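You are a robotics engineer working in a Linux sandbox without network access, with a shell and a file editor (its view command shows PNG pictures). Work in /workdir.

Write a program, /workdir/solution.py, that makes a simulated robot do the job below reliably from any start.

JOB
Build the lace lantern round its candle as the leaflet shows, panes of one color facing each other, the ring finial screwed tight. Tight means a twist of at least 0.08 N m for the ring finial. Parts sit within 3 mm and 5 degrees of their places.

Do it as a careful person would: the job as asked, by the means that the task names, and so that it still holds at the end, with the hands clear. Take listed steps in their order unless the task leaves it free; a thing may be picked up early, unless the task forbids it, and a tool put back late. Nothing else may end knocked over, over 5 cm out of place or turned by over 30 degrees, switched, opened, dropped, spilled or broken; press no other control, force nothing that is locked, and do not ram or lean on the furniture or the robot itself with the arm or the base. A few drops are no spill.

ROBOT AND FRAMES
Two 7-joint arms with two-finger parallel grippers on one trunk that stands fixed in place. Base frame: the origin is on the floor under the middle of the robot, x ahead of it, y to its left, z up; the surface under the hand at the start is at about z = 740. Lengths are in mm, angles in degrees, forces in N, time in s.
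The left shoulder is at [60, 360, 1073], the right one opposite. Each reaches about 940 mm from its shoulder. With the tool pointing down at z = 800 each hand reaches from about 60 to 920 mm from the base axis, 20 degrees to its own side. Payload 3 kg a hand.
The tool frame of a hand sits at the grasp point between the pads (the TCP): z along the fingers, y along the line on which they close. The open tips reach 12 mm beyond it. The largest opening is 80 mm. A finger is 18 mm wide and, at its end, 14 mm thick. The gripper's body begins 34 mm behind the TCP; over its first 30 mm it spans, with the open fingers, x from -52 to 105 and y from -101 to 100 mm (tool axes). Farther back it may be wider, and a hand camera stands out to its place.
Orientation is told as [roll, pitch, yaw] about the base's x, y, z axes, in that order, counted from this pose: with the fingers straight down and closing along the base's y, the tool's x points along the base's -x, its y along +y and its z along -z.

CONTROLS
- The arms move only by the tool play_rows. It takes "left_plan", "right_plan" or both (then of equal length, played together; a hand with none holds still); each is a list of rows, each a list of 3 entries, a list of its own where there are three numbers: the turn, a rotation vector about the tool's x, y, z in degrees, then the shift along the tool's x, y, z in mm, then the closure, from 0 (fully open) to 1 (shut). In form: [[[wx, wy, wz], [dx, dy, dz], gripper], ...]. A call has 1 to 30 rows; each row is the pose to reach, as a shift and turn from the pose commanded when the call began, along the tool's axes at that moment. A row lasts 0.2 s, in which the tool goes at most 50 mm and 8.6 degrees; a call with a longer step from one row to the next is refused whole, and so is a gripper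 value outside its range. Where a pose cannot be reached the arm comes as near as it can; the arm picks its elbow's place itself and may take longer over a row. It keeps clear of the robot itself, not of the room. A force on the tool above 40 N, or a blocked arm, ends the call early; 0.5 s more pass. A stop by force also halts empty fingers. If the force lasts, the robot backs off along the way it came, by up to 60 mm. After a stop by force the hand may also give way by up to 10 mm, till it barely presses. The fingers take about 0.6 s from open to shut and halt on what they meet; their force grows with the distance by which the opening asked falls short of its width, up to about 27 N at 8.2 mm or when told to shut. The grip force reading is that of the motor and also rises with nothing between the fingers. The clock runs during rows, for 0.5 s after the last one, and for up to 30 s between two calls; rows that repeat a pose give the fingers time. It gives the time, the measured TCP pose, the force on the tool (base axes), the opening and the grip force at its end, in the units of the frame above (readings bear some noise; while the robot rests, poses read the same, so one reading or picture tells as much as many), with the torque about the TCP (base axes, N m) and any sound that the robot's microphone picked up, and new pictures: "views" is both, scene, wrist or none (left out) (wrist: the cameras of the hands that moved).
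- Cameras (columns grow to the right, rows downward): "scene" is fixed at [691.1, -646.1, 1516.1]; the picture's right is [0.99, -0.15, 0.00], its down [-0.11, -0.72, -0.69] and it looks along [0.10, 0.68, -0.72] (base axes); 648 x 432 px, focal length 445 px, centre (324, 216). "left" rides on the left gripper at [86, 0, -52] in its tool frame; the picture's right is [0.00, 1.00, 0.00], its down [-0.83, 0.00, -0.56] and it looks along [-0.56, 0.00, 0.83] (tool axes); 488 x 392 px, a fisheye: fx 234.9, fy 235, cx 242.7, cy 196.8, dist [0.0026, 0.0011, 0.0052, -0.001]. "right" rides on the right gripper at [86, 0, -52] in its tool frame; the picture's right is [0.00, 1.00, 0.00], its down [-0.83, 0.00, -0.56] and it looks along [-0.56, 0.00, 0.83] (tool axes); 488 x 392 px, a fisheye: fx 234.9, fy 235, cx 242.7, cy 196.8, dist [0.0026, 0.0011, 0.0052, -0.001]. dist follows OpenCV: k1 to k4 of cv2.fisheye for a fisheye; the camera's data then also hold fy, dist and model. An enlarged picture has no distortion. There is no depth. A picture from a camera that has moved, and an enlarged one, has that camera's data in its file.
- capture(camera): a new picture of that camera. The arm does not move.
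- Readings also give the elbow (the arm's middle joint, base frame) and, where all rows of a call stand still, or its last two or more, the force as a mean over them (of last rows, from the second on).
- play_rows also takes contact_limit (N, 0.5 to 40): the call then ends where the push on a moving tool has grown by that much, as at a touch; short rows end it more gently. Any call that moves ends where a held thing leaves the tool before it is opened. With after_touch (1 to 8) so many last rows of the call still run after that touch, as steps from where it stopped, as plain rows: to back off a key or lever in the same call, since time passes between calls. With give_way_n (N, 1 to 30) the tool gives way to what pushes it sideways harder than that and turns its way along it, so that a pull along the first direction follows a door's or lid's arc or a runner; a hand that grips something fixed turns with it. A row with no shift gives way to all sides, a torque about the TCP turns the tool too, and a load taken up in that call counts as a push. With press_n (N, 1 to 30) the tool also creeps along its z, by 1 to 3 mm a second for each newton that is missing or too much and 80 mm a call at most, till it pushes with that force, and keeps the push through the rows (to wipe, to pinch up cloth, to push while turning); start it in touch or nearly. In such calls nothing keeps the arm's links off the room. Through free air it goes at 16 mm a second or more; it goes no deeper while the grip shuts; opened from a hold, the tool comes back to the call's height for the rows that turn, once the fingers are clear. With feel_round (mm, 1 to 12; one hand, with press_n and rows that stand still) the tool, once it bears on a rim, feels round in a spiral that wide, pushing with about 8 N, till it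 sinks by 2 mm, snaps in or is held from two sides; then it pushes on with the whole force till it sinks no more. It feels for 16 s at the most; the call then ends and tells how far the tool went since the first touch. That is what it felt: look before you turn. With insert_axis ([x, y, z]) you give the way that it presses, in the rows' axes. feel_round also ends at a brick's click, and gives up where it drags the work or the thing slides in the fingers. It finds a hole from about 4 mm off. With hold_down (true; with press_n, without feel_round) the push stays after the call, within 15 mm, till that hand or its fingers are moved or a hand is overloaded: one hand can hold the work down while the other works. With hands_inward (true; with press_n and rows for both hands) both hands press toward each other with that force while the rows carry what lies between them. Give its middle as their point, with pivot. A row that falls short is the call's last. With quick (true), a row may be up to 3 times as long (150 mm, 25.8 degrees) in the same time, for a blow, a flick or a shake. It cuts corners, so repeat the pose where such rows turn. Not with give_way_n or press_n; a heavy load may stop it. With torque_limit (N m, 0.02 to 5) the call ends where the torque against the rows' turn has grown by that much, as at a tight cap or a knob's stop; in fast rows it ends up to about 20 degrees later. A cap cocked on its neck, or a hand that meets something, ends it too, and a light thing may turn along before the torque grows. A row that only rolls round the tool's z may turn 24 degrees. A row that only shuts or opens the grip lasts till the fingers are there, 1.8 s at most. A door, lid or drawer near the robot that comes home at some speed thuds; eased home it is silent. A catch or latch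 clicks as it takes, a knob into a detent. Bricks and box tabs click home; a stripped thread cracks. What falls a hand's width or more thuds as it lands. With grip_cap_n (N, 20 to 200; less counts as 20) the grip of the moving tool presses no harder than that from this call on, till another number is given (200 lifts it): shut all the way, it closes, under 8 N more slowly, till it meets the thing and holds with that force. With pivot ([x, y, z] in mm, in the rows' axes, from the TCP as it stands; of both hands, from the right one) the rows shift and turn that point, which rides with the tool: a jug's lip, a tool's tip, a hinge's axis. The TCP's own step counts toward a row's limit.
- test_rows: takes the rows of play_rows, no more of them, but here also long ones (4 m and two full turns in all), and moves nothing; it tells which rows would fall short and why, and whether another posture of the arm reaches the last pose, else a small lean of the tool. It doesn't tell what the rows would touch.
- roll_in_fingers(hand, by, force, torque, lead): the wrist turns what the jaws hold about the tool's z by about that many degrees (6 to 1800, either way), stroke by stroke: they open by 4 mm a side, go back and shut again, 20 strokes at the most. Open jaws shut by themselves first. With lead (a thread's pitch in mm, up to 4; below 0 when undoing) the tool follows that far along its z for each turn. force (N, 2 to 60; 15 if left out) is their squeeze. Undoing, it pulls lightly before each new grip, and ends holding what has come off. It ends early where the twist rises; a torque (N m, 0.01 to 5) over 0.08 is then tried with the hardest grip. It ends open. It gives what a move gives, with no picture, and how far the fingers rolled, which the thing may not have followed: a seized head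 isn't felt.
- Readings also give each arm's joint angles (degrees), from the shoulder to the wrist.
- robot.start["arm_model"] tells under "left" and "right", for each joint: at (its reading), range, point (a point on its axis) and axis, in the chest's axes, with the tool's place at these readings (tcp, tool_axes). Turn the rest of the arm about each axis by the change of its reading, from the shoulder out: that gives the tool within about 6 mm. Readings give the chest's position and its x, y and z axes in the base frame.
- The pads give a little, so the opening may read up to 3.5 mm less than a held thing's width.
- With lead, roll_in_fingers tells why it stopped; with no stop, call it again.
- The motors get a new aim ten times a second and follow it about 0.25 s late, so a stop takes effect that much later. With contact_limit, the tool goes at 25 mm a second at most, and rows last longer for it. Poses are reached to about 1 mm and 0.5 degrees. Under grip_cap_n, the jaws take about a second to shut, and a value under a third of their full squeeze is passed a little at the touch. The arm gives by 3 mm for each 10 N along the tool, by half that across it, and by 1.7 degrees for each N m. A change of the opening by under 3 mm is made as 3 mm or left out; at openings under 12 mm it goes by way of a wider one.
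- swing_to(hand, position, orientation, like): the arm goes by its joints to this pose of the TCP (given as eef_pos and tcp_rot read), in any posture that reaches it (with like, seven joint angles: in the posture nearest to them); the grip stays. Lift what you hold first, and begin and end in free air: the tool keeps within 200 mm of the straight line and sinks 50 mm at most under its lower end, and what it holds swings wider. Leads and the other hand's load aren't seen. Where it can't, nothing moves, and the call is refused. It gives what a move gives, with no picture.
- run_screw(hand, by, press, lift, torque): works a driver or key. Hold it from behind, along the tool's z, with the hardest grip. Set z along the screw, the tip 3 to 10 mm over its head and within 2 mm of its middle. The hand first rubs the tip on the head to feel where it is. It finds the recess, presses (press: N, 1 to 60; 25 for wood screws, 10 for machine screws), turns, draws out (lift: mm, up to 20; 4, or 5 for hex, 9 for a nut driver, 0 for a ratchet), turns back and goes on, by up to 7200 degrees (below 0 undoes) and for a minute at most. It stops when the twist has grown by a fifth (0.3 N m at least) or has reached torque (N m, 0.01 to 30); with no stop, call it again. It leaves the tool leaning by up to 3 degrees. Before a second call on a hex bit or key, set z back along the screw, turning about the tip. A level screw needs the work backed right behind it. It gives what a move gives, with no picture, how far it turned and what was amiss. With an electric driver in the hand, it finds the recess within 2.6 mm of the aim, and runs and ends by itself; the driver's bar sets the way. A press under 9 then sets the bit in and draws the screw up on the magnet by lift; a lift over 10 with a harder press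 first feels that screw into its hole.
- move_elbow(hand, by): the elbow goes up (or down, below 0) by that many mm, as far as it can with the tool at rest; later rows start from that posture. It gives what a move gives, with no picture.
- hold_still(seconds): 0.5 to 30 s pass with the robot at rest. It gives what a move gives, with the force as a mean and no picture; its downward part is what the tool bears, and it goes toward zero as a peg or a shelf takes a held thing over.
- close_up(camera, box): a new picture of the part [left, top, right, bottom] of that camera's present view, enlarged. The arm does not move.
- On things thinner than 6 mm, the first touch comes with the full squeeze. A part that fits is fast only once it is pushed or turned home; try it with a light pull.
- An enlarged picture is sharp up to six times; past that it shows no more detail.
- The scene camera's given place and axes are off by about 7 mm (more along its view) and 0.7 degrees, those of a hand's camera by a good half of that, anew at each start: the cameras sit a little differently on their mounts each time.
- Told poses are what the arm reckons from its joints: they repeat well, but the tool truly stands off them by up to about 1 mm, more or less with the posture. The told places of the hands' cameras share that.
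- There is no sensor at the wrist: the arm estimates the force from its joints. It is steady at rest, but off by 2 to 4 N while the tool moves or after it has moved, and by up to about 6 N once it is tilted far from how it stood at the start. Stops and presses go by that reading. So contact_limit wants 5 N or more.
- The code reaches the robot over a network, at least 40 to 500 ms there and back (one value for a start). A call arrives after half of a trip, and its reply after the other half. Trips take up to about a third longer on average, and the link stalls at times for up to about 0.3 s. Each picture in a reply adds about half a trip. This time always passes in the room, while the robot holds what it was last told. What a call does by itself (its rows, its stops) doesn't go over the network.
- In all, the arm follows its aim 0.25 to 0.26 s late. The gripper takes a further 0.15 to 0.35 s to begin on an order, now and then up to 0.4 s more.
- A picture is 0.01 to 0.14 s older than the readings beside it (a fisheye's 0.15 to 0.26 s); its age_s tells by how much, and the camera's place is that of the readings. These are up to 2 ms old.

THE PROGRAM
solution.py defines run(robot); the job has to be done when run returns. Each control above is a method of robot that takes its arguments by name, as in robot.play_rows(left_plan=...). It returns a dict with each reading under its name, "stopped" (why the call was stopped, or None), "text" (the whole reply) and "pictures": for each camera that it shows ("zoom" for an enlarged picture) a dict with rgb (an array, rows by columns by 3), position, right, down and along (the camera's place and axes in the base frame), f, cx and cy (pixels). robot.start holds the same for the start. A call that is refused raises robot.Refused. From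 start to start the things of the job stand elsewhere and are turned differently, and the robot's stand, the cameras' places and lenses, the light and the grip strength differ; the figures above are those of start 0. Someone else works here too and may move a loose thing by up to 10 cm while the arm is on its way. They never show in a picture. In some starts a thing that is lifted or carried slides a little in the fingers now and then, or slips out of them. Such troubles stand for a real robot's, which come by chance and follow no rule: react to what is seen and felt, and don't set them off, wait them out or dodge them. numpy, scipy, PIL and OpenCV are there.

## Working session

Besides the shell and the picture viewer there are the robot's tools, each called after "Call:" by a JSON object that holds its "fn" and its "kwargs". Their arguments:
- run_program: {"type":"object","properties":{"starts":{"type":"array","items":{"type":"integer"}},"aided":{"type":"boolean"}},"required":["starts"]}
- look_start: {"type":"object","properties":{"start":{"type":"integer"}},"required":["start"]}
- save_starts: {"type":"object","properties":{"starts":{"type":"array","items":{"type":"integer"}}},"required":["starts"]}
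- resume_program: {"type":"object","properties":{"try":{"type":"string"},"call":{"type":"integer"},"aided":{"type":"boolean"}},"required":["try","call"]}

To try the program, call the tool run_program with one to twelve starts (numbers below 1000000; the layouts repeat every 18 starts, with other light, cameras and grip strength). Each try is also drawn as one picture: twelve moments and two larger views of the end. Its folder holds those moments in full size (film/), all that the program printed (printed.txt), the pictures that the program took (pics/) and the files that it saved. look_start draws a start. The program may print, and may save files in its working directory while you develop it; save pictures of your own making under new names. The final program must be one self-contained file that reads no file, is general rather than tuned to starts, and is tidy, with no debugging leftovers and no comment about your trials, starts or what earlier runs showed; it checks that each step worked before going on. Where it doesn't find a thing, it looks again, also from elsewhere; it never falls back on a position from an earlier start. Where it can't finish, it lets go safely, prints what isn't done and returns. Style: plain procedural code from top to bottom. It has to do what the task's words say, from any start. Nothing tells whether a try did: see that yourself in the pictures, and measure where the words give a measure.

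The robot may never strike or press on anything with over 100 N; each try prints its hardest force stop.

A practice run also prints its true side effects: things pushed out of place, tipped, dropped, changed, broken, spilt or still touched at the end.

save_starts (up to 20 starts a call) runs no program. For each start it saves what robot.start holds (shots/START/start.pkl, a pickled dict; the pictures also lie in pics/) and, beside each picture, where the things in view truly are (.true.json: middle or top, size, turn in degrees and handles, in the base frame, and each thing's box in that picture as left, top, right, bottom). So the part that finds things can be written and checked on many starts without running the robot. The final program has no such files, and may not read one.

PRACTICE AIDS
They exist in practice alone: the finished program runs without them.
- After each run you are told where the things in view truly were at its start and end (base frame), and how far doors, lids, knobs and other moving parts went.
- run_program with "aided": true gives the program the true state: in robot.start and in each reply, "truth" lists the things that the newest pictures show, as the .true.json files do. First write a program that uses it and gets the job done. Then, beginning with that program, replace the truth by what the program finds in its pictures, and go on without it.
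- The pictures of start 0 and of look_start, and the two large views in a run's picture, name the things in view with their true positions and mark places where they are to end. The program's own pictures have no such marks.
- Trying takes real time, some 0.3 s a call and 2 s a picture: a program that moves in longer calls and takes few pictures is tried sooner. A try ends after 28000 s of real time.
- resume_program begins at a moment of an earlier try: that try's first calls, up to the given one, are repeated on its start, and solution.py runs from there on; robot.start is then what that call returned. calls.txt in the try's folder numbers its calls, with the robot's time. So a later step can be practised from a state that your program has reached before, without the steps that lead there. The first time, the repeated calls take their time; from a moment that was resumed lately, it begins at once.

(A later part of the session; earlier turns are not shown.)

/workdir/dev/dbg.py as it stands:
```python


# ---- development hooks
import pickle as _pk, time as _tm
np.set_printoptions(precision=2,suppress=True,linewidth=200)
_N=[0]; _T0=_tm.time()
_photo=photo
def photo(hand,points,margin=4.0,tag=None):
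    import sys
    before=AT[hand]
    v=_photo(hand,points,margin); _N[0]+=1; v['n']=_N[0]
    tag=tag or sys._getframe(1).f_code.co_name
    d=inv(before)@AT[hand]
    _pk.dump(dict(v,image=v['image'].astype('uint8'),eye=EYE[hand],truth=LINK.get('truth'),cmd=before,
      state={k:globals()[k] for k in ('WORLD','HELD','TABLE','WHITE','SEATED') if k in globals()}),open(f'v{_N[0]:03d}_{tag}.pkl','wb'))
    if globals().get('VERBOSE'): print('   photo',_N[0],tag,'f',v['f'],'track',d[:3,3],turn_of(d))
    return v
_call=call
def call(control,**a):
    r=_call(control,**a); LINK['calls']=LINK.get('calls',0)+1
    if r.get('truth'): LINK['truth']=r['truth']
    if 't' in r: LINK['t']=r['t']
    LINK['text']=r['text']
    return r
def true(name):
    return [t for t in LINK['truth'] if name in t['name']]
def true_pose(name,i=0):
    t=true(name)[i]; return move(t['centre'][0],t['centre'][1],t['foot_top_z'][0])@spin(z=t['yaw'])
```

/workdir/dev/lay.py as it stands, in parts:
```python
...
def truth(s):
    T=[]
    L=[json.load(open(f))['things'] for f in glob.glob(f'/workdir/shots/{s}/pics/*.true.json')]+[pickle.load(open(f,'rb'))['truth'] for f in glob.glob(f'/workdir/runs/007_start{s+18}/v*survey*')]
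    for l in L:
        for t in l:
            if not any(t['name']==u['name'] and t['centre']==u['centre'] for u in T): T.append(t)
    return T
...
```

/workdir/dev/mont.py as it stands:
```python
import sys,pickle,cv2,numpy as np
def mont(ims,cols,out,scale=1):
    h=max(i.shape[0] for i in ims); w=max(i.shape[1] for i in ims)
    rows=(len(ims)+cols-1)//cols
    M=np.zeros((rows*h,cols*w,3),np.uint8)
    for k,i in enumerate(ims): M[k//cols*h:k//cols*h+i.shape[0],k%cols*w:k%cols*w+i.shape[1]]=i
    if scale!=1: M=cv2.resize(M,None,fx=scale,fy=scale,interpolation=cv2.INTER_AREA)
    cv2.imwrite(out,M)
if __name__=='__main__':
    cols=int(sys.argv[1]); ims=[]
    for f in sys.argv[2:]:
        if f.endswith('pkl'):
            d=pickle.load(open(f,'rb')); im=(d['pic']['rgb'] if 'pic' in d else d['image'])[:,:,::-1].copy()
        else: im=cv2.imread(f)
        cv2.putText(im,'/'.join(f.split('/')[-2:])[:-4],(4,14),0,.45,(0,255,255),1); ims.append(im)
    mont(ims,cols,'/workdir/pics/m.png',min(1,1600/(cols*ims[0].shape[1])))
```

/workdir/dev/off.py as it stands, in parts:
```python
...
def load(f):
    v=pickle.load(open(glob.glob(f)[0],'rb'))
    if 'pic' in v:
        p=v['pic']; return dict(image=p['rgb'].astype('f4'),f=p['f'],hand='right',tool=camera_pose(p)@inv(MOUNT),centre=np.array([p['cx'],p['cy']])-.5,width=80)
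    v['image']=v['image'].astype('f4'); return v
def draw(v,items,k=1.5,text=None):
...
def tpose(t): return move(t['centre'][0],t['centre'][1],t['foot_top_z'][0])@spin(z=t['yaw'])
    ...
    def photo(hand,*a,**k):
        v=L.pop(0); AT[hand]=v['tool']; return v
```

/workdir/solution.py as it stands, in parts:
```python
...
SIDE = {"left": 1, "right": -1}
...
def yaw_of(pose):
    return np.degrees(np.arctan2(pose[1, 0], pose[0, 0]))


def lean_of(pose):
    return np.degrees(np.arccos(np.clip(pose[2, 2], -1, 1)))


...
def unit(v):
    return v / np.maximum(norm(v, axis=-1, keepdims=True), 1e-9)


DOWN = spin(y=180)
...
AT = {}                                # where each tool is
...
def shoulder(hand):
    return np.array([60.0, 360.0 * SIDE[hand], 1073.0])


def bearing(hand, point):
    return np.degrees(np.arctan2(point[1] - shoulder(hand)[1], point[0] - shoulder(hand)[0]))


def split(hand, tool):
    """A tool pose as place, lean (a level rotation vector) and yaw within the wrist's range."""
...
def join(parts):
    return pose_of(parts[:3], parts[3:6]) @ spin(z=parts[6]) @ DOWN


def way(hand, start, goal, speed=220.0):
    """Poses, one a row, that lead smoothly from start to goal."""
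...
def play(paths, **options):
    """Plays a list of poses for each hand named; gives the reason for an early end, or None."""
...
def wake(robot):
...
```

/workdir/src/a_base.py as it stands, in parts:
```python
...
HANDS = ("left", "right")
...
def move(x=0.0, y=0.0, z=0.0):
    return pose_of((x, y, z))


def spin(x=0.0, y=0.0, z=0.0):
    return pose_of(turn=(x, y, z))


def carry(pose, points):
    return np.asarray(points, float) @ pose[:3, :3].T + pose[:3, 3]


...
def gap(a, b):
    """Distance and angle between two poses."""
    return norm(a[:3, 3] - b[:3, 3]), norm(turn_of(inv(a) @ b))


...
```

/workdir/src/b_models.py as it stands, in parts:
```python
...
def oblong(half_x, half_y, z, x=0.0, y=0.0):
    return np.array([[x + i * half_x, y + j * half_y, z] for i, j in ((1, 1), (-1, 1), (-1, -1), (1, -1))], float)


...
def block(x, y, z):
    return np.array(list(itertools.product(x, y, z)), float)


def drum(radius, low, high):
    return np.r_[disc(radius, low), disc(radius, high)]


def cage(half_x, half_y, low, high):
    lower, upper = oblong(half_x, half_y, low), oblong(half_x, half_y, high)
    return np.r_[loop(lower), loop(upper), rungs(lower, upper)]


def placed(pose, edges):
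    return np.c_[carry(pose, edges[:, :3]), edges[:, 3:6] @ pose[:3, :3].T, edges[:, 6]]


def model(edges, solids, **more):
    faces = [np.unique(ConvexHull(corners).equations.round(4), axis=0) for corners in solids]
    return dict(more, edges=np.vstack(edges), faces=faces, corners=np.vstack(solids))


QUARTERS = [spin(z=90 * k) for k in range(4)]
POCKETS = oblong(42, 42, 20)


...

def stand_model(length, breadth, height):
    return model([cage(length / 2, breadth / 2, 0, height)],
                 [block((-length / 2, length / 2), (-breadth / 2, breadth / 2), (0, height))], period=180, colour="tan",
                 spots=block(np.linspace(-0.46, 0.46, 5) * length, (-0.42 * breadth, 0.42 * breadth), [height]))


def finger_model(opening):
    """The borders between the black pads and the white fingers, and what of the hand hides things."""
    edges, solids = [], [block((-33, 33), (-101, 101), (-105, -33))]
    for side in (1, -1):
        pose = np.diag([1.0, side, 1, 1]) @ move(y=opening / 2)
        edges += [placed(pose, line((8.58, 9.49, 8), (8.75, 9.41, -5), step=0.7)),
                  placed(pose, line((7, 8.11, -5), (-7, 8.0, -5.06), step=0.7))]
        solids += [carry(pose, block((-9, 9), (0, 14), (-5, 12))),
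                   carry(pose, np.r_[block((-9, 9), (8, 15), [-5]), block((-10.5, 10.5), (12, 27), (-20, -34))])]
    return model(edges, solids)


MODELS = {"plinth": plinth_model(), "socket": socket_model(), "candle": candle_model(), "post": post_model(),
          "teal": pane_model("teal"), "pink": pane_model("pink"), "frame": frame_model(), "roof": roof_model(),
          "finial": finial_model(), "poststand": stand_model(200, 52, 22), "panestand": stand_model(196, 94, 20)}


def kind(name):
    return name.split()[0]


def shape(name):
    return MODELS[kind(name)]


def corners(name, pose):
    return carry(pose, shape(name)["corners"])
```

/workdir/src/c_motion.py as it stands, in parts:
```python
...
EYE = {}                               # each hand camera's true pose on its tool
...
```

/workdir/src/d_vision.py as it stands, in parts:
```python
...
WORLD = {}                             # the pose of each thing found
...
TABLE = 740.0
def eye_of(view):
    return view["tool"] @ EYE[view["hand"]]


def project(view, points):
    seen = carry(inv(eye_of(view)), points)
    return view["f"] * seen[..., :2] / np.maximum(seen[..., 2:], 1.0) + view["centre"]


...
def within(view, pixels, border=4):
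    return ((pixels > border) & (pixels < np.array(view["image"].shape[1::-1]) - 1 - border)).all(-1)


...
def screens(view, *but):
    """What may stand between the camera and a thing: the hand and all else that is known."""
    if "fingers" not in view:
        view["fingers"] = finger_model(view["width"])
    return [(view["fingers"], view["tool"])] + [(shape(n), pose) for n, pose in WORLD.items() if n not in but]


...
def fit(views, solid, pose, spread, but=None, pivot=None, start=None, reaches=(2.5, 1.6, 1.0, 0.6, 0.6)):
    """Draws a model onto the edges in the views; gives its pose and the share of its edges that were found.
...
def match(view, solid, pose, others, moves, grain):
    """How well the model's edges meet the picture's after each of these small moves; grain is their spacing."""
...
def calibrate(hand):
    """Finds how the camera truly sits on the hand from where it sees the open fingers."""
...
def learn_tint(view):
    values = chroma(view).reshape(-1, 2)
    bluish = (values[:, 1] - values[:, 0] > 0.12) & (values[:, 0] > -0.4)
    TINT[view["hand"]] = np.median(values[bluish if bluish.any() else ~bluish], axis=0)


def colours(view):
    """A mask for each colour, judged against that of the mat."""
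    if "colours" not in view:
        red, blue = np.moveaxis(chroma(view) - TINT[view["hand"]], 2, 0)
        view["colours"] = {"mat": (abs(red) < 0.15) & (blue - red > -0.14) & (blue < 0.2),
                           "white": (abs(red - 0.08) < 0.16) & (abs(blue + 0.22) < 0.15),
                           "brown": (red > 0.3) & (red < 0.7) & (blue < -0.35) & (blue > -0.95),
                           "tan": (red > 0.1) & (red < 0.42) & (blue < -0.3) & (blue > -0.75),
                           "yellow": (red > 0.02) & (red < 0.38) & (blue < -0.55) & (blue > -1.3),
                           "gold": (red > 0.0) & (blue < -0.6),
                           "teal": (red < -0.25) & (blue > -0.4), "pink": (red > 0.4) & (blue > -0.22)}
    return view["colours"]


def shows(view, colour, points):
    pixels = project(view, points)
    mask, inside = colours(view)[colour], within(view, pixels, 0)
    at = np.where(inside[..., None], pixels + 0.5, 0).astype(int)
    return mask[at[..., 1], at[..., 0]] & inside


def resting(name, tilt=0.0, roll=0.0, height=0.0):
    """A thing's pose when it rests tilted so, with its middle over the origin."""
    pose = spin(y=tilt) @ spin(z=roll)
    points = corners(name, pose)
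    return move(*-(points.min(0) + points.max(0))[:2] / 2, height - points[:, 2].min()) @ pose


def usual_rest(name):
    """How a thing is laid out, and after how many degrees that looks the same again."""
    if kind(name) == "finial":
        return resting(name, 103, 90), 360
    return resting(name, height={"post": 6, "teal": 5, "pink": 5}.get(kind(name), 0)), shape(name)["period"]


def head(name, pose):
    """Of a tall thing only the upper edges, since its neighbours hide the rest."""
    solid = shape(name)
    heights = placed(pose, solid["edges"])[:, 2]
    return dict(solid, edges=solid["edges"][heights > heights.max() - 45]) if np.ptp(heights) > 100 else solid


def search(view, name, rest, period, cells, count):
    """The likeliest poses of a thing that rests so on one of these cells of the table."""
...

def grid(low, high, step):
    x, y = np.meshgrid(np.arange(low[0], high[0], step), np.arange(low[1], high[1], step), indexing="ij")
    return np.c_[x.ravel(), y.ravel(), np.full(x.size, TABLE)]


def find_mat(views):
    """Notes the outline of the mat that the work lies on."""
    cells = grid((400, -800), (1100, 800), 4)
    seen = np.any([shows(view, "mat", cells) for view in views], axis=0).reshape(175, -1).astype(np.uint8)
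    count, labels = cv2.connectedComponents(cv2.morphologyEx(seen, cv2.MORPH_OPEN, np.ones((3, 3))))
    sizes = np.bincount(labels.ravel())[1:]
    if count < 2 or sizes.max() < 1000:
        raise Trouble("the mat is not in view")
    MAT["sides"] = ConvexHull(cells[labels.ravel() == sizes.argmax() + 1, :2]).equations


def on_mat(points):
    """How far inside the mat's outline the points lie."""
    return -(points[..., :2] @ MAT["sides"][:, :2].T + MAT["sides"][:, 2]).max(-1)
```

View /workdir/pics/m.png

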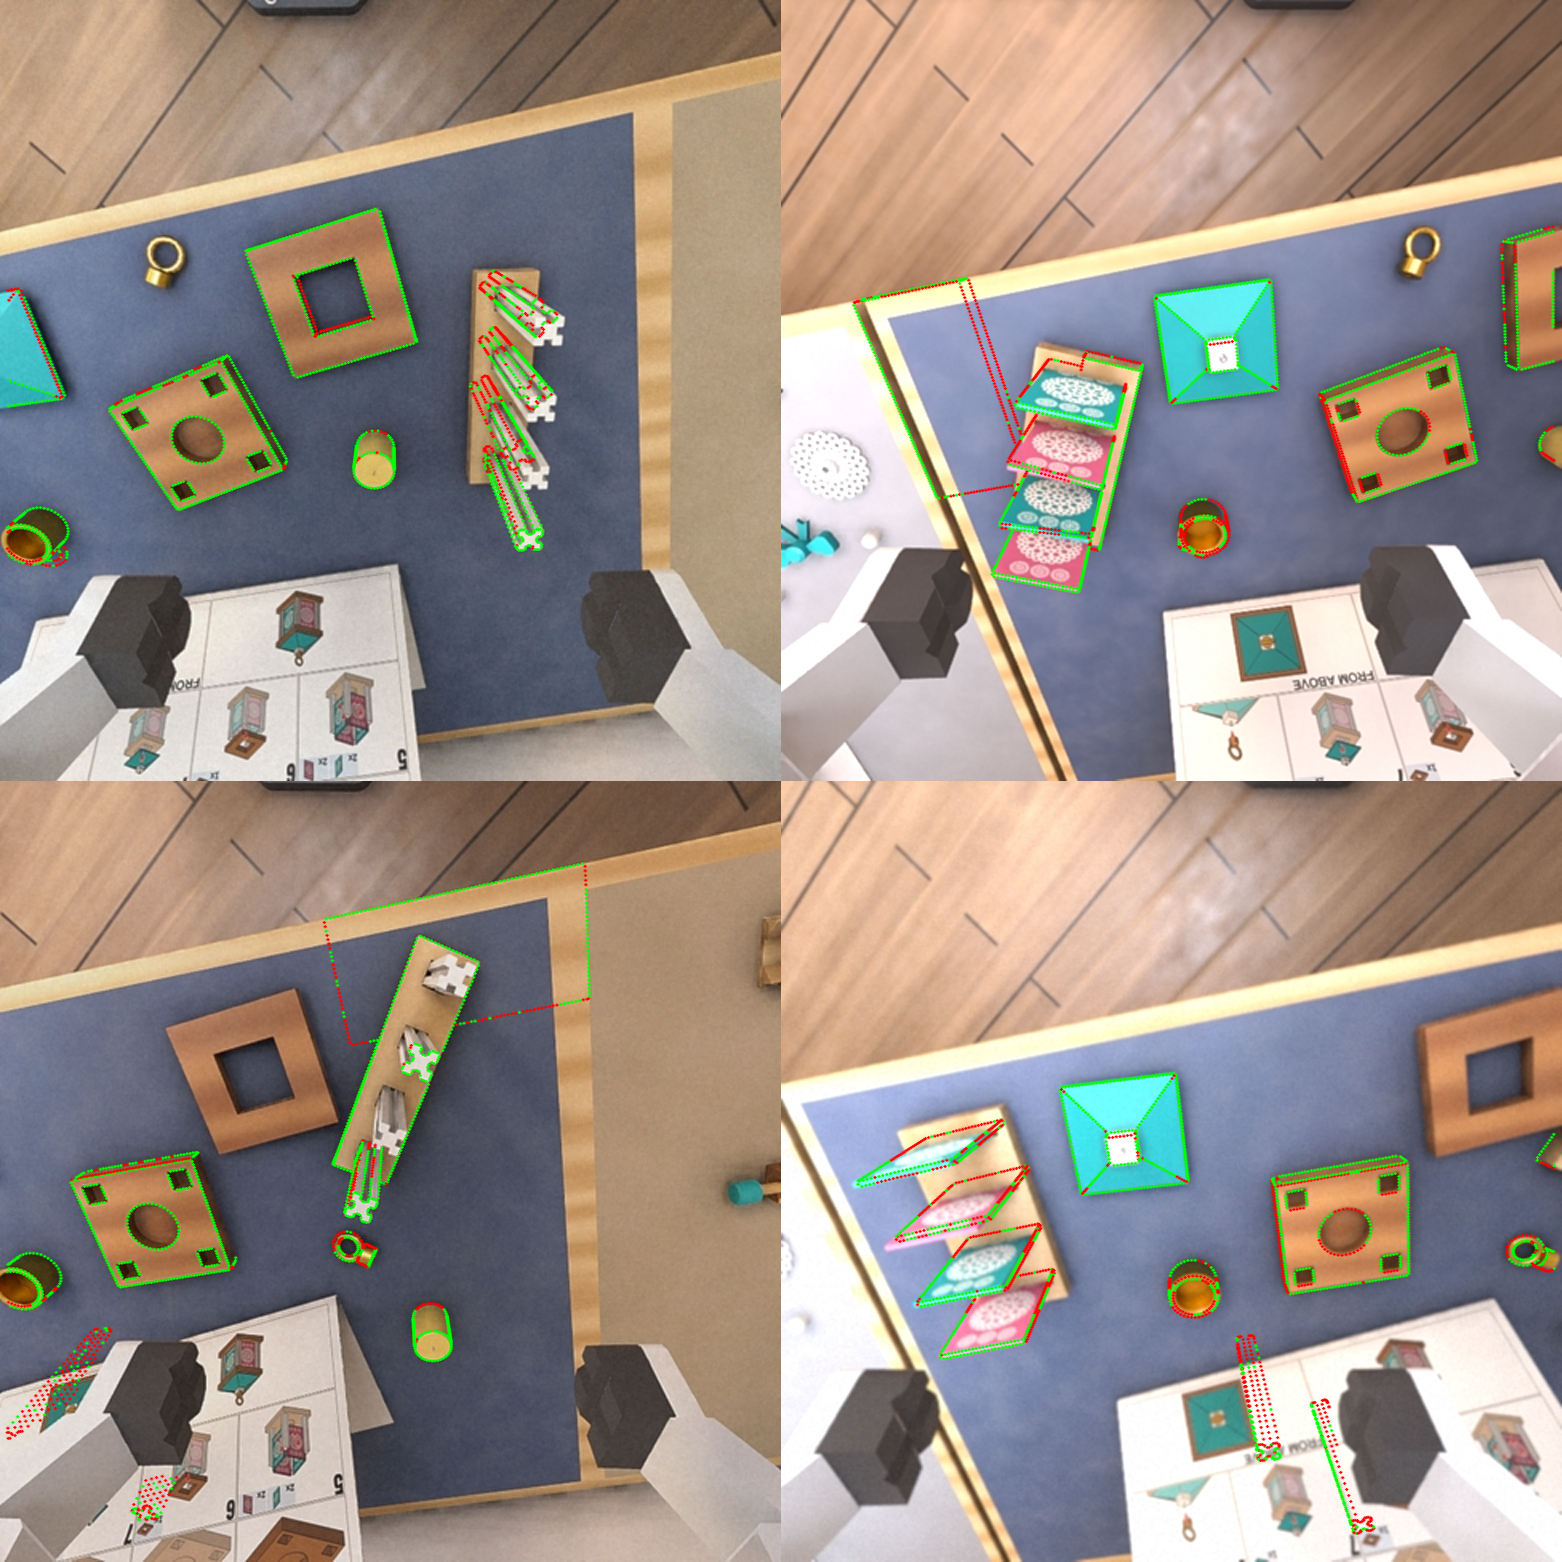

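```bash
cd /workdir; python3 - <<'EOF'
s=open('src/b_models.py').read()
s=s.replace("faces=faces, corners=np.vstack(solids))","faces=faces, solids=solids, corners=np.vstack(solids))")
a=s.index("def stand_model"); b=s.index("def finger_model")
s=s[:a]+'''def stand_model(length, breadth, height):
    return model([cage(length / 2, breadth / 2, 0, height)],
                 [block((-length / 2, length / 2), (-breadth / 2, breadth / 2), (0, height))])


def rack_model(stand, part, foot, colour, spots):
    """A stand together with the four parts that it holds."""
    seats = [move(x, 0, foot) for x in SLOTS]
    return model([stand["edges"]] + [placed(seat, part["edges"][::2]) for seat in seats if colour == "white"],
                 stand["solids"] + [carry(seat, part["corners"]) for seat in seats], period=180, colour=colour,
                 spots=np.vstack([carry(seat, spots) for seat in seats]), seats=seats)


'''+s[b:]
s=s.replace("POCKETS = oblong(42, 42, 20)","POCKETS = oblong(42, 42, 20)\nSLOTS = (-78, -26, 26, 78)")
s=s.replace('''stand_model(196, 94, 20)}
''','''stand_model(196, 94, 20)}
MODELS["postrack"] = rack_model(MODELS["poststand"], MODELS["post"], 6, "white", oblong(4, 4, 136))
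MODELS["panerack"] = rack_model(MODELS["panestand"], MODELS["teal"], 5, "pane", block([0], (-32, 32), (80, 98)))
''')
open('src/b_models.py','w').write(s)
s=open('src/d_vision.py').read()
s=s.replace('''"teal": (red < -0.25) & (blue > -0.4), "pink": (red > 0.4) & (blue > -0.22)}
''','''"teal": (red < -0.25) & (blue > -0.4), "pink": (red > 0.27) & (blue > -0.18)}
        view["colours"]["pane"] = view["colours"]["teal"] | view["colours"]["pink"]
''')
s=s.replace('''                           "tan": (red > 0.1) & (red < 0.42) & (blue < -0.3) & (blue > -0.75),\n''','')
a=s.index("def shows("); b=s.index("def resting(")
s=s[:a]+'''def shows(view, mask, points):
    pixels = project(view, points)
    inside = within(view, pixels, 0)
    at = np.where(inside[..., None], pixels + 0.5, 0).astype(int)
    return mask[at[..., 1], at[..., 0]] & inside


def cover(view, things):
    """The pixels that these models cover."""
    mask = np.zeros(view["image"].shape[:2], np.uint8)
    for solid, pose in things:
        for points in solid["solids"]:
            if (carry(inv(eye_of(view)) @ pose, points)[:, 2] > 5).all():
                cv2.fillConvexPoly(mask, cv2.convexHull(project(view, carry(pose, points)).round().astype("i4")), 1)
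    return mask > 0


def likeness(view, name, pose):
    """How far the colours inside and round a thing's outline agree with it being there, from 0 to 1."""
    solid, masks = shape(name), colours(view)
    inside, known = cover(view, [(solid, pose)]), cover(view, screens(view, name))
    scale = view["f"] / norm(pose[:3, 3] - eye_of(view)[:3, 3])
    distance = cv2.distanceTransform((~inside).astype(np.uint8), cv2.DIST_L2, 3)
    halo = (distance > 1 + 1.5 * scale) & (distance < 2 + 5 * scale) & ~known
    if (inside & ~known).sum() < 20 or not halo.any():
        return 0.0
    whole = within(view, project(view, corners(name, pose)), 0).mean()
    tinted = shows(view, masks[solid["colour"]], carry(pose, solid["spots"])).mean()
    return whole * np.sqrt(tinted) * (1 - masks["mat"][inside & ~known].mean()) * (1 - masks[solid["colour"]][halo].mean())


'''+s[b:]
a=s.index("def head("); b=s.index("def grid(")
s=s[:a]+'''def search(view, name, rest, period, cells, count=4):
    """The likeliest poses of a thing that rests so on one of these cells of the table."""
    solid, found = shape(name), []
    spots = carry(rest, solid["spots"])
    mask = colours(view)[solid["colour"]] & ~cover(view, screens(view, name))
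    breadth = np.ptp(corners(name, rest)[:, :2], axis=0).max()
    for yaw in np.arange(0, period or 1, np.clip(480 / breadth, 3, 10)):
        turned = carry(spin(z=yaw), spots)
        likely = cells[shows(view, mask, cells[:, None] + turned[[0, len(spots) // 2, -1]]).sum(1) > 1]
        share = shows(view, mask, likely[:, None] + turned).mean(1)
        likely, share = likely[share > 0.6], share[share > 0.6]
        tiles = (likely[:, 0] // 60) * 1000 + likely[:, 1] // 60
        for tile in np.unique(tiles):
            places = likely[tiles == tile]
            moves = np.tile(np.eye(4), (len(places), 1, 1))
            moves[:, :3, 3] = places - places.mean(0)
            pose = move(*places.mean(0)) @ spin(z=yaw) @ rest
            worth = match(view, solid, pose, screens(view, *WORLD), moves, 3.0) * (0.5 + share[tiles == tile])
            found.append((worth.max(), moves[worth.argmax()] @ pose))
    best = []
    for _, pose in sorted(found, key=lambda item: -item[0]):
        if len(best) < count and all(gap(pose, other)[0] > 10 for other in best):
            best.append(pose)
    return best


'''+s[b:]
s=s.replace('shows(view, "mat", cells)','shows(view, colours(view)["mat"], cells)')
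open('src/d_vision.py','w').write(s)
EOF
cat > dev/t3.py <<'EOF'
exec(open('/workdir/dev/off.py').read())
E=pickle.load(open('/workdir/dev/eyes.pkl','rb')); ims=[]
NM={'plinth':'plinth','frame':'crown','roof':'roof','postrack':'post stand','panerack':'pane stand','candle':'votive','socket':'socket','finial':'finial'}
for s in map(int,sys.argv[1:]):
    V=[load(f'/workdir/runs/007_start{s}/v*survey_{h}*') for h in HANDS]; WORLD.clear()
    for v in V: EYE[v['hand']]=E[s,v['hand']]; learn_tint(v)
    TR=V[0]['truth']+V[1]['truth']
    find_mat(V); cells=grid((400,-800),(1100,800),3); cells=cells[on_mat(cells)>10]; o=f'{s} '; t=time.time()
    for k,n in NM.items():
        rest,per=usual_rest(k); C=[]
        for v in V:
            for p in search(v,k,rest,per,cells):
                p,q=fit([v],shape(k),p,(4,4,1,.3,.3,5),but=[]); c=likeness(v,k,p)
                e=min([norm(np.array(u['centre'][:2])-corners(k,p).mean(0)[:2]) for u in TR if n in u['name']]+[999])
                C.append((q*c,q,c,e,v['hand'][0],p))
        C.sort(key=lambda c:-c[0])
        if C: WORLD[k]=C[0][5]
        bad=[c for c in C if c[3]>10]
        o+=f" {k[:5]} "+(f"{C[0][1]:.2f}*{C[0][2]:.2f}:{C[0][3]:.0f}" if C else 'NONE')+(f"|{bad[0][0]:.2f}" if bad else '|    ')
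    print(o,round(time.time()-t,1))
    ims+=[draw(v,[(shape(n),p,screens(v,n)) for n,p in WORLD.items()],1.6) for v in V]
mont(ims[:4],2,'/workdir/pics/m.png')
EOF
python3 dev/t3.py 18 19 20 21 22 23 24 25 26 27 28 29
```

```text
18  plint 0.93*1.00:2|0.46 frame 0.88*1.00:1|0.27 roof 0.95*1.00:1|0.17 postr 0.85*0.98:1|0.19 paner 0.99*0.95:1|0.50 candl 0.95*1.00:2|0.08 socke 0.84*0.96:4|     finia 0.55*0.84:3|     23.7
19  plint 0.98*1.00:2|0.35 frame 0.80*1.00:2|0.10 roof 0.91*0.99:3|0.19 postr 0.89*0.96:2|0.50 paner 0.67*0.83:5|0.35 candl 0.89*1.00:4|0.17 socke 0.65*1.00:3|     finia 0.68*1.00:7|     22.9
20  plint 0.97*1.00:1|0.40 frame 0.81*1.00:1|0.15 roof 0.97*0.99:1|0.16 postr 0.76*0.98:1|0.39 paner 0.97*0.81:1|0.20 candl 0.95*1.00:2|0.13 socke 0.72*1.00:2|0.12 finia 0.58*0.53:4|     22.5
21  plint 1.00*1.00:4|0.37 frame 0.81*1.00:3|0.19 roof 0.91*0.99:4|0.12 postr 0.89*0.92:2|0.41 paner 0.72*0.97:5|0.31 candl 0.93*1.00:3|0.14 socke 0.76*0.99:4|0.12 finia 0.58*0.46:3|     28.5
22  plint 0.98*1.00:3|0.40 frame 0.87*1.00:2|0.15 roof 0.96*0.99:1|0.21 postr 0.89*0.96:2|0.43 paner 0.98*0.78:1|0.26 candl 0.98*1.00:3|0.23 socke 0.82*0.99:2|     finia 0.71*0.92:4|     28.7
23  plint 1.00*1.00:3|0.32 frame 0.87*1.00:1|0.21 roof 0.92*0.99:3|0.19 postr 0.89*0.96:1|0.44 paner 0.99*0.94:2|0.31 candl 0.97*1.00:2|     socke 0.74*1.00:4|0.12 finia NONE|     28.1
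24  plint 0.94*1.00:4|0.38 frame 0.86*0.99:3|0.29 roof 0.92*0.99:3|0.20 postr 0.75*0.97:2|0.24 paner 0.98*0.96:4|0.45 candl 0.98*1.00:4|0.19 socke 0.76*0.98:4|0.10 finia 0.64*1.00:7|     22.5
25  plint 0.99*1.00:1|0.31 frame 0.81*1.00:2|0.18 roof 0.97*0.99:1|0.16 postr 0.94*0.98:2|0.52 paner 0.96*0.89:1|0.46 candl 0.93*1.00:3|     socke 0.85*0.99:2|     finia 0.51*0.92:5|     24.6
26  plint 0.98*1.00:3|0.46 frame 0.90*1.00:2|0.32 roof 0.93*1.00:2|0.21 postr 0.86*0.93:2|0.40 paner 0.57*0.91:2|0.41 candl 0.98*1.00:3|0.21 socke 0.78*1.00:3|     finia 0.67*0.84:1|     27.1
27  plint 0.90*1.00:1|0.38 frame 0.76*1.00:2|0.23 roof 0.96*0.99:2|0.17 postr 0.69*0.75:2|0.34 paner 0.71*0.97:3|0.50 candl 0.93*1.00:4|0.16 socke 0.72*1.00:2|     finia 0.62*0.96:5|     26.4
28  plint 0.98*1.00:3|0.32 frame 0.84*1.00:2|0.24 roof 0.93*1.00:3|0.09 postr 0.74*0.98:2|0.29 paner 0.98*0.92:3|0.43 candl 0.92*1.00:1|0.19 socke 0.81*1.00:4|0.10 finia 0.63*0.83:1|     26.1
29  plint 0.98*1.00:3|0.39 frame 0.80*1.00:1|0.14 roof 0.94*0.99:3|0.17 postr 0.91*0.97:1|0.48 paner 0.94*0.88:3|0.27 candl 0.89*1.00:2|0.17 socke 0.82*1.00:4|     finia 0.51*0.91:1|     23.5
```

```bash
cd /workdir; cat > src/e_plan.py <<'EOF'


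# ---------------------------------------------------------------- planning

HELD = {}                              # for a hand that holds a thing: its name and its pose in the tool frame
SEATED = {}                            # the parts in place, each with its seat on the plinth

BODY = [((-34, 34), (-101, 101), (-105, -34)), ((-54, -34), (-55, 55), (-105, -38)),
        ((34, 108), (-28, 28), (-100, -38)), ((-58, 58), (-58, 58), (-250, -105))]
HAND = model([np.zeros((0, 7))], [block(*box) for box in BODY])


def skin(box, step):
    points = block(*[np.linspace(low, high, int((high - low) / step) + 2) for low, high in box])
    return points[((points == points.min(0)) | (points == points.max(0))).any(1)]


BODY_POINTS = np.vstack([skin(box, step) for box, step in zip(BODY, (14, 14, 14, 28))])
FINGER_POINTS = np.r_[skin(((-8.5, 8.5), (0, 14), (-5, 11.5)), 8), block((-10, 0, 10), [21], [-12]),
                      block((-10, 0, 10), (14, 27), (-20, -30))]


def things(*but):
    return [(shape(name), pose) for name, pose in WORLD.items() if name not in but]


def clearance(points, obstacles, least=30.0):
    for solid, pose in obstacles:
        own = carry(inv(pose), points)
        own = own[((own > solid["corners"].min(0) - least) & (own < solid["corners"].max(0) + least)).all(1)]
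        for faces in solid["faces"] if len(own) else []:
            least = min(least, (own @ faces[:, :3].T + faces[:, 3]).max(1).min())
    return least


def room(tool, opening, obstacles):
    """The free room round the hand; the fingers, whose shape is known best, are granted 4 mm more."""
    finger = FINGER_POINTS + [0, opening / 2, 0]
    fingers, body = carry(tool, np.r_[finger, finger * [1, -1, 1]]), carry(tool, BODY_POINTS)
    if fingers[:, 2].min() < TABLE + 0.8:
        return 0.0
    return min(clearance(fingers, obstacles) + 4, clearance(body, obstacles), body[:, 2].min() - TABLE)


def spare(hand, tool):
    """What is left of the arm's reach in mm, or of its wrist's turn in half degrees."""
    axis = tool[:3, 2]
    toward = shoulder(hand) - tool[:3, 3] + 207 * axis
    stretch = norm(toward - 88 * unit(toward - axis * (toward @ axis)))
    yaw = split(hand, tool)[6] - bearing(hand, tool[:3, 3]) + 45 * SIDE[hand]
    return min(719 - stretch, 2 * (158 - abs(yaw)))


def raised(pose, height):
    return move(z=height) @ pose


def burden(hand, tool, lift, opening, obstacles, limit=np.inf):
    """How awkward it is to come straight down to this pose from lift higher; infinite where it can't be done."""
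    reach = min(spare(hand, tool), spare(hand, raised(tool, lift)))
    cost = lean_of(tool @ DOWN) / 8 + max(0, 35 - reach) / 4
    if reach < 6 or cost > limit:
        return np.inf
    free = min(room(raised(tool, height), opening, obstacles) for height in np.arange(0, lift + 1, 25))
    return cost + max(0, 14 - free) / 2 if free > 4.9 else np.inf


GRIPS = {                              # width gripped, opening to come with, TCP on the upright part, yaw step, leans
    "plinth": (34.5, 47, (0, 41.75, 20.5), 90, (0, 12)),
    "socket": (48, 66, (0, 0, 31.5), 20, (0, 10, 20, 30, 38, 46)),
    "candle": (36.6, 54, (0, 0, 44), 20, (0, 10, 20, 30, 38, 46)),
    "post": (18, 32, (0, 0, 128), 90, (0, 8, 16, 24)),
    "teal": (73, 80, (0, 0, 107), 180, (0, 6, 12, 18, 24)),
    "pink": (73, 80, (0, 0, 107), 180, (0, 6, 12, 18, 24)),
    "frame": (30, 43, (0, 42, 15), 90, (0,)),
    "roof": (24, 38, (0, 0, 52), 90, (0, 10)),
    "finial": (5.6, 24, (0, 0, 37), 180, (0,))}


def top_grasps(name):
    """The grasps by which a part can be set in its seat: tool pose on the part, width and opening."""
    size, opening, point, step, leans = GRIPS[kind(name)]
    sides = (0, 180) if point[1] else (0,)
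    return [(spin(z=yaw) @ move(*point) @ spin(z=side) @ spin(y=lean) @ DOWN, size, opening)
            for yaw in range(0, 360, step) for side in sides for lean in sorted({*leans, *np.negative(leans)})]


def side_grasps(name, pose):
    """The grasps from above on a part that lies on its side."""
    point, size, opening = {"finial": (2.5, 19.6, 36), "socket": (8, 48, 66), "candle": (12, 36.6, 54),
                            "post": (75, 18, 32), "teal": (60, 73, 80), "pink": (60, 73, 80)}[kind(name)]
    middle, grasps = carry(pose, [0, 0, point]), []
    for side, lean in itertools.product((0, 180), (0, -12, 12, -24, 24, -36, 36)):
        tool = spin(z=np.degrees(np.arctan2(pose[1, 2], pose[0, 2])) + side) @ spin(y=lean) @ DOWN
        tool[:3, 3] = middle
        low = carry(tool, FINGER_POINTS)[:, 2].min()
        grasps.append((inv(pose) @ raised(tool, max(0, TABLE + 1.2 - low)), size, opening))
    return grasps


def upright(name):
    return lean_of(WORLD[name]) < 20


def lift_for(name):
    return 150 if kind(name) in ("post", "teal", "pink") else 75


def best_goal(hand, name, grasp, opening, goals, limit=np.inf):
    """Of the poses that a held part may go to, the one that suits its grasp best, and at what cost."""
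    best, obstacles = (limit, None), things(name)
    for goal in goals:
        turning = abs(split(hand, goal @ grasp)[6] - bearing(hand, goal[:3, 3]) + 45 * SIDE[hand]) / 200
        cost = turning + burden(hand, goal @ grasp, lift_for(name) - 25, opening, obstacles, best[0] - turning)
        if cost < best[0]:
            best = cost, goal
    return best


def plan(name, goals=None, hands=HANDS, grasps=None):
    """The easiest way to take a part and bring it to one of the goals: hand, grasp, width, opening and goal."""
    pose, obstacles, best, least = WORLD[name], things(name), None, np.inf
    grasps = grasps or (top_grasps(name) if upright(name) else side_grasps(name, pose))
    for (grasp, size, opening), hand in itertools.product(sorted(grasps, key=lambda g: lean_of(pose @ g[0] @ DOWN)), hands):
        cost = max(0, -SIDE[hand] * pose[1, 3]) / 100
        cost += burden(hand, pose @ grasp, lift_for(name), opening, obstacles, least - cost)
        more, goal = best_goal(hand, name, grasp, opening, goals, least - cost) if goals and cost < least else (0, None)
        if cost + more < least and (goal is not None or not goals):
            best, least = (hand, grasp, size, opening, goal), cost + more
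    return best


def ground_gap(cells, outline, obstacles):
    """For each cell, how far an outline laid on it stays from the obstacles, seen from above."""
    least = np.full(len(cells), 999.0)
    for solid, pose in obstacles:
        other = carry(pose, solid["corners"])[:, :2]
        sides = ConvexHull((other[:, None] - outline[None, :, :2]).reshape(-1, 2)).equations
        least = np.minimum(least, (cells[:, :2] @ sides[:, :2].T + sides[:, 2]).max(1))
    return least


def lantern_sites():
    """Poses for the plinth where both arms reach all of the lantern, the best first."""
    cells, sites = grid((560, -140), (790, 141), 8), []
    stretch = np.max([norm(cells[:, :2] - shoulder(hand)[:2], axis=1) for hand in HANDS], axis=0)
    for yaw in range(0, 90, 6):
        outline = corners("plinth", spin(z=yaw))
        cost = np.maximum(stretch, 725) + np.maximum(0, stretch - 750) * 2
        cost[(stretch > 775) | (on_mat(cells[:, None] + outline).min(1) < 8)] = np.inf
        for name, pose in WORLD.items():
            if name != "plinth":
                free = ground_gap(cells, outline, [(shape(name), pose)])
                shifting = {"finial": 15, "candle": 40, "socket": 40, "roof": 70, "frame": 90}.get(name, np.inf)
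                cost += np.where(free < 9, shifting, np.maximum(0, 25 - free) * (name != "finial"))
        sites += [(cost[k], move(*cells[k]) @ spin(z=yaw)) for k in np.argsort(cost)[:3] if cost[k] < np.inf]
    return [pose for _, pose in sorted(sites, key=lambda site: site[0])]


def parking_places(name, keep_off, toward):
    """Free poses on the mat for a part as it rests now, the nearest to a point first."""
    rest = move(*-corners(name, WORLD[name]).mean(0)[:2], -TABLE) @ WORLD[name]
    cells, places = grid((540, -560), (880, 561), 20), []
    for yaw in range(0, shape(name)["period"] * (1 if upright(name) else 2) or 1, 30):
        outline = corners(name, spin(z=yaw) @ rest)
        free = ground_gap(cells, outline, things(name) + [(MODELS["lantern"], keep_off)])
        cost = norm(cells[:, :2] - toward[:2], axis=1) + 5 * np.maximum(0, 35 - free)
        cost[(free < 14) | (on_mat(cells[:, None] + outline).min(1) < 8)] = np.inf
        if name == "finial":
            cost[norm(cells[:, :2] - keep_off[:2, 3], axis=1) < 200] = np.inf
        places += [(cost[k], move(*cells[k]) @ spin(z=yaw) @ rest) for k in np.argsort(cost)[:25] if cost[k] < np.inf]
    return [pose for _, pose in sorted(places, key=lambda place: place[0])]


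def alike(name, pose):
    """The poses in which an upright part looks and fits the same."""
    return [pose @ spin(z=yaw) for yaw in range(0, 360, shape(name)["period"] or 20)]
EOF
python3 - <<'EOF'
s=open('/workdir/src/b_models.py').read()
s=s.replace('MODELS["postrack"]','MODELS["lantern"] = model([np.zeros((0, 7))], [block((-59, 59), (-59, 59), (0, 150)), drum(17, 150, 200)])\nMODELS["postrack"]')
open('/workdir/src/b_models.py','w').write(s)
s=open('/workdir/src/d_vision.py').read()
s=s.replace('''    """What may stand between the camera and a thing: the hand and all else that is known."""''','''    """What may stand between the camera and a thing: the hand and all else that is known."""''')
open('/workdir/src/d_vision.py','w').write(s)
EOF
cat > dev/x1.py <<'EOF'
def run(robot):
    wake(robot)
    post={h:join([640,y,1120,0,12,0,0]) for h,y in (('left',190),('right',-230))}
    print(play({h:way(h,AT[h],post[h]) for h in HANDS}))
    for h in HANDS:
        calibrate(h); y=post[h][1,3]
        photo(h,block((540,980),(y-330,y+330),[740]),tag='wide_'+h)
        for s in (-1,1): photo(h,block((560,930),(y-s*30,y+s*290),[740,800]),tag='half_'+h)
EOF
cat src/*.py dev/dbg.py dev/x1.py > solution.py
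cat > dev/t4.py <<'EOF'
exec(open('/workdir/dev/off.py').read())
from lay import truth
E=pickle.load(open('/workdir/dev/eyes.pkl','rb'))
def world(s):
    WORLD.clear(); V=[load(f'/workdir/runs/007_start{s+18}/v*survey_{h}*') for h in HANDS]
    for v in V: EYE[v['hand']]=E[s+18,v['hand']]; learn_tint(v)
    find_mat(V); T=truth(s); g=lambda n:[t for t in T if n in t['name']][0]
    for k,n in (('plinth','plinth'),('frame','crown'),('roof','roof'),('socket','socket'),('candle','votive'),('poststand','post stand'),('panestand','pane stand')): WORLD[k]=tpose(g(n))
    for i,x in enumerate(SLOTS):
        WORLD[f'post {i}']=WORLD['poststand']@move(x,0,6); WORLD[f"{('teal','pink')[i%2]} {i//2}"]=WORLD['panestand']@move(x,0,5)@spin(y=-3)
    f=g('finial'); WORLD['finial']=move(*f['centre'])@spin(z=f['yaw'])@spin(x=104)@move(z=-21.5)
def desc(name,p):
    if not p: return f'{name}:NONE'
    h,g,_,op,goal=p; t=WORLD[name]@g
    return f"{name[:2]}:{h[0]}{lean_of(t@DOWN):.0f}/{spare(h,t):.0f}"
for s in map(int,sys.argv[1:]):
    world(s); t=time.time(); S=lantern_sites(); site=S[0]; o=[]
    bl=[n for n in WORLD if n!='plinth' and ground_gap(site[None,:3,3],corners('plinth',site)-site[:3,3],[(shape(n),WORLD[n])])[0]<9]
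    def park(n):
        P=parking_places(n,site,WORLD[n][:3,3]); p=None
        for k in range(0,len(P),10):
            p=plan(n,[q for x in P[k:k+10] for q in (alike(n,x) if upright(n) else [x])])
            if p: break
        o.append('PARK'+desc(n,p)+(str(p[4][:2,3].round()) if p else ''))
        if p: WORLD[n]=p[4]
    for n in bl: park(n)
    p=plan('plinth',alike('plinth',site)); o.append(desc('plinth',p)); WORLD['plinth']=site
    WORLD['lantern']=site; hard=[n for n in ('frame','roof','finial') if not plan(n)]; del WORLD['lantern']
    for n in hard: park(n)
    def do(n,seats):
        p=plan(n,[q for x in seats for q in alike(n,site@x)]); o.append(desc(n,p))
        if p: WORLD[n]=p[4]
    do('socket',[move(z=6)]); do('candle',[move(z=10)])
    seats=sorted([move(x,y,6) for x,y,_ in POCKETS],key=lambda q:-norm((site@q)[:2,3]-shoulder('left')[:2]))
    for i in range(4): do(f'post {i}',[seats[i]])
    for i,n in enumerate(('teal 0','pink 0','teal 1','pink 1')): do(n,[QUARTERS[i]@move(42,0,20+32)])
    for n in WORLD:
        if n[:4] in('teal','pink'): WORLD[n]=raised(WORLD[n],-32)
    do('frame',[move(z=130)]); do('roof',[move(z=139)]); o.append(desc('finial',plan('finial')))
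    print(s,site[:2,3],round(yaw_of(site)),round(max(norm(site[:2,3]-shoulder(h)[:2]) for h in HANDS)),' '.join(o),round(time.time()-t,1))
EOF
cd dev; python3 t4.py 0 1 2 3 4 5 6 7 8 9 10 11
```

```text
0 [656. -52.] 6 725 PARKfi:r0/122[ 810. -178.] pl:r0/40 PARKro:r0/34[ 700. -200.] so:r30/33 ca:l0/39 po:l8/69 po:l0/166 po:l0/115 po:l0/63 te:r3/164 pink 0:NONE te:r3/64 pink 1:NONE fr:l0/131 ro:r0/143 fi:r0/28 5.0
1 [ 648. -100.] 18 747 pl:r0/64 PARKfinial:NONE so:r10/33 ca:l38/35 po:r0/66 po:l0/227 po:l0/175 po:l0/123 te:r3/183 pink 0:NONE te:r3/84 pink 1:NONE fr:l0/131 ro:r0/46 fi:l0/7 6.3
2 [ 648. -100.] 12 747 PARKfi:r0/138[ 778. -250.] pl:r0/55 so:r20/32 ca:l0/14 po:l16/184 po:l0/179 po:l0/130 po:l0/80 te:r3/171 pink 0:NONE te:r3/68 pink 1:NONE fr:l0/131 ro:r0/170 fi:r0/69 5.5
3 [ 648. -116.] 12 757 PARKfi:r24/141[776.  17.] pl:r0/88 PARKfr:r0/113[680.  40.] PARKfi:l24/56[796.  17.] so:r10/26 ca:l0/28 po:r0/80 po:l0/135 po:l0/141 po:l0/110 te:r3/130 pink 0:NONE te:r3/52 pink 1:NONE fr:l0/128 ro:r0/163 fi:l12/15 6.3
4 [ 648. -100.] 12 747 PARKfi:r0/142[ 776. -242.] pl:r0/41 so:r30/34 ca:l0/27 po:r8/65 po:l0/183 po:l0/143 po:l0/94 te:r3/173 pink 0:NONE te:r3/72 pink 1:NONE fr:l0/164 ro:r0/167 fi:r0/69 4.8
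5 [696.  12.] 12 737 PARKro:r0/105[ 700. -140.] pl:l0/42 PARKfinial:NONE socket:NONE ca:l0/65 po:l8/209 po:l0/211 po:l0/170 po:l0/118 te:r3/90 pink 0:NONE te:r15/51 pink 1:NONE fr:l0/63 ro:r0/126 finial:NONE 8.5
6 [648. -28.] 18 704 pl:r0/36 so:r10/25 ca:l0/74 po:l0/220 po:l0/216 po:l0/164 po:l0/112 te:r3/135 pink 0:NONE te:r9/55 pink 1:NONE fr:l0/194 ro:r0/163 fi:l12/46 4.8
7 [656. -76.] 12 738 PARKfi:r0/146[555. 184.] pl:r0/75 PARKro:r0/33[ 700. -200.] so:r10/38 ca:l10/35 po:l16/266 po:l0/226 po:l0/176 po:l0/126 te:r3/190 pink 0:NONE te:r3/88 pink 1:NONE fr:l0/122 ro:r0/143 fi:l0/266 6.8
8 [704.  12.] 42 744 pl:r0/46 PARKfi:r12/185[ 702. -224.] so:r10/49 ca:l0/91 po:l8/173 po:l0/178 po:l0/182 po:l0/142 te:r15/241 pink 0:NONE te:r3/122 pink 1:NONE fr:l0/91 ro:r0/185 fi:r12/32 6.6
9 [ 648. -100.] 12 747 PARKfi:l0/102[757.  69.] pl:r0/36 so:r10/7 ca:l20/36 po:r8/66 po:l0/94 po:l0/103 po:l0/110 te:r3/186 pink 0:NONE te:r3/86 pink 1:NONE fr:l0/149 ro:r0/169 fi:l0/39 4.9
10 [688. -20.] 18 734 pl:r12/45 PARKro:r10/110[ 680. -180.] PARKfinial:NONE so:r20/28 ca:l10/38 po:l16/143 po:l0/150 po:l0/156 po:l0/143 te:r3/145 pink 0:NONE te:r3/41 pink 1:NONE fr:l0/119 ro:r0/157 finial:NONE 9.5
11 [ 648. -100.] 18 747 PARKfi:r0/197[ 774. -260.] pl:r0/59 so:r30/37 ca:l38/8 po:r0/47 po:l0/169 po:l0/118 po:l0/66 te:r3/169 pink 0:NONE te:r3/65 pink 1:NONE fr:l0/131 ro:r0/200 fi:r0/78 3.4
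```

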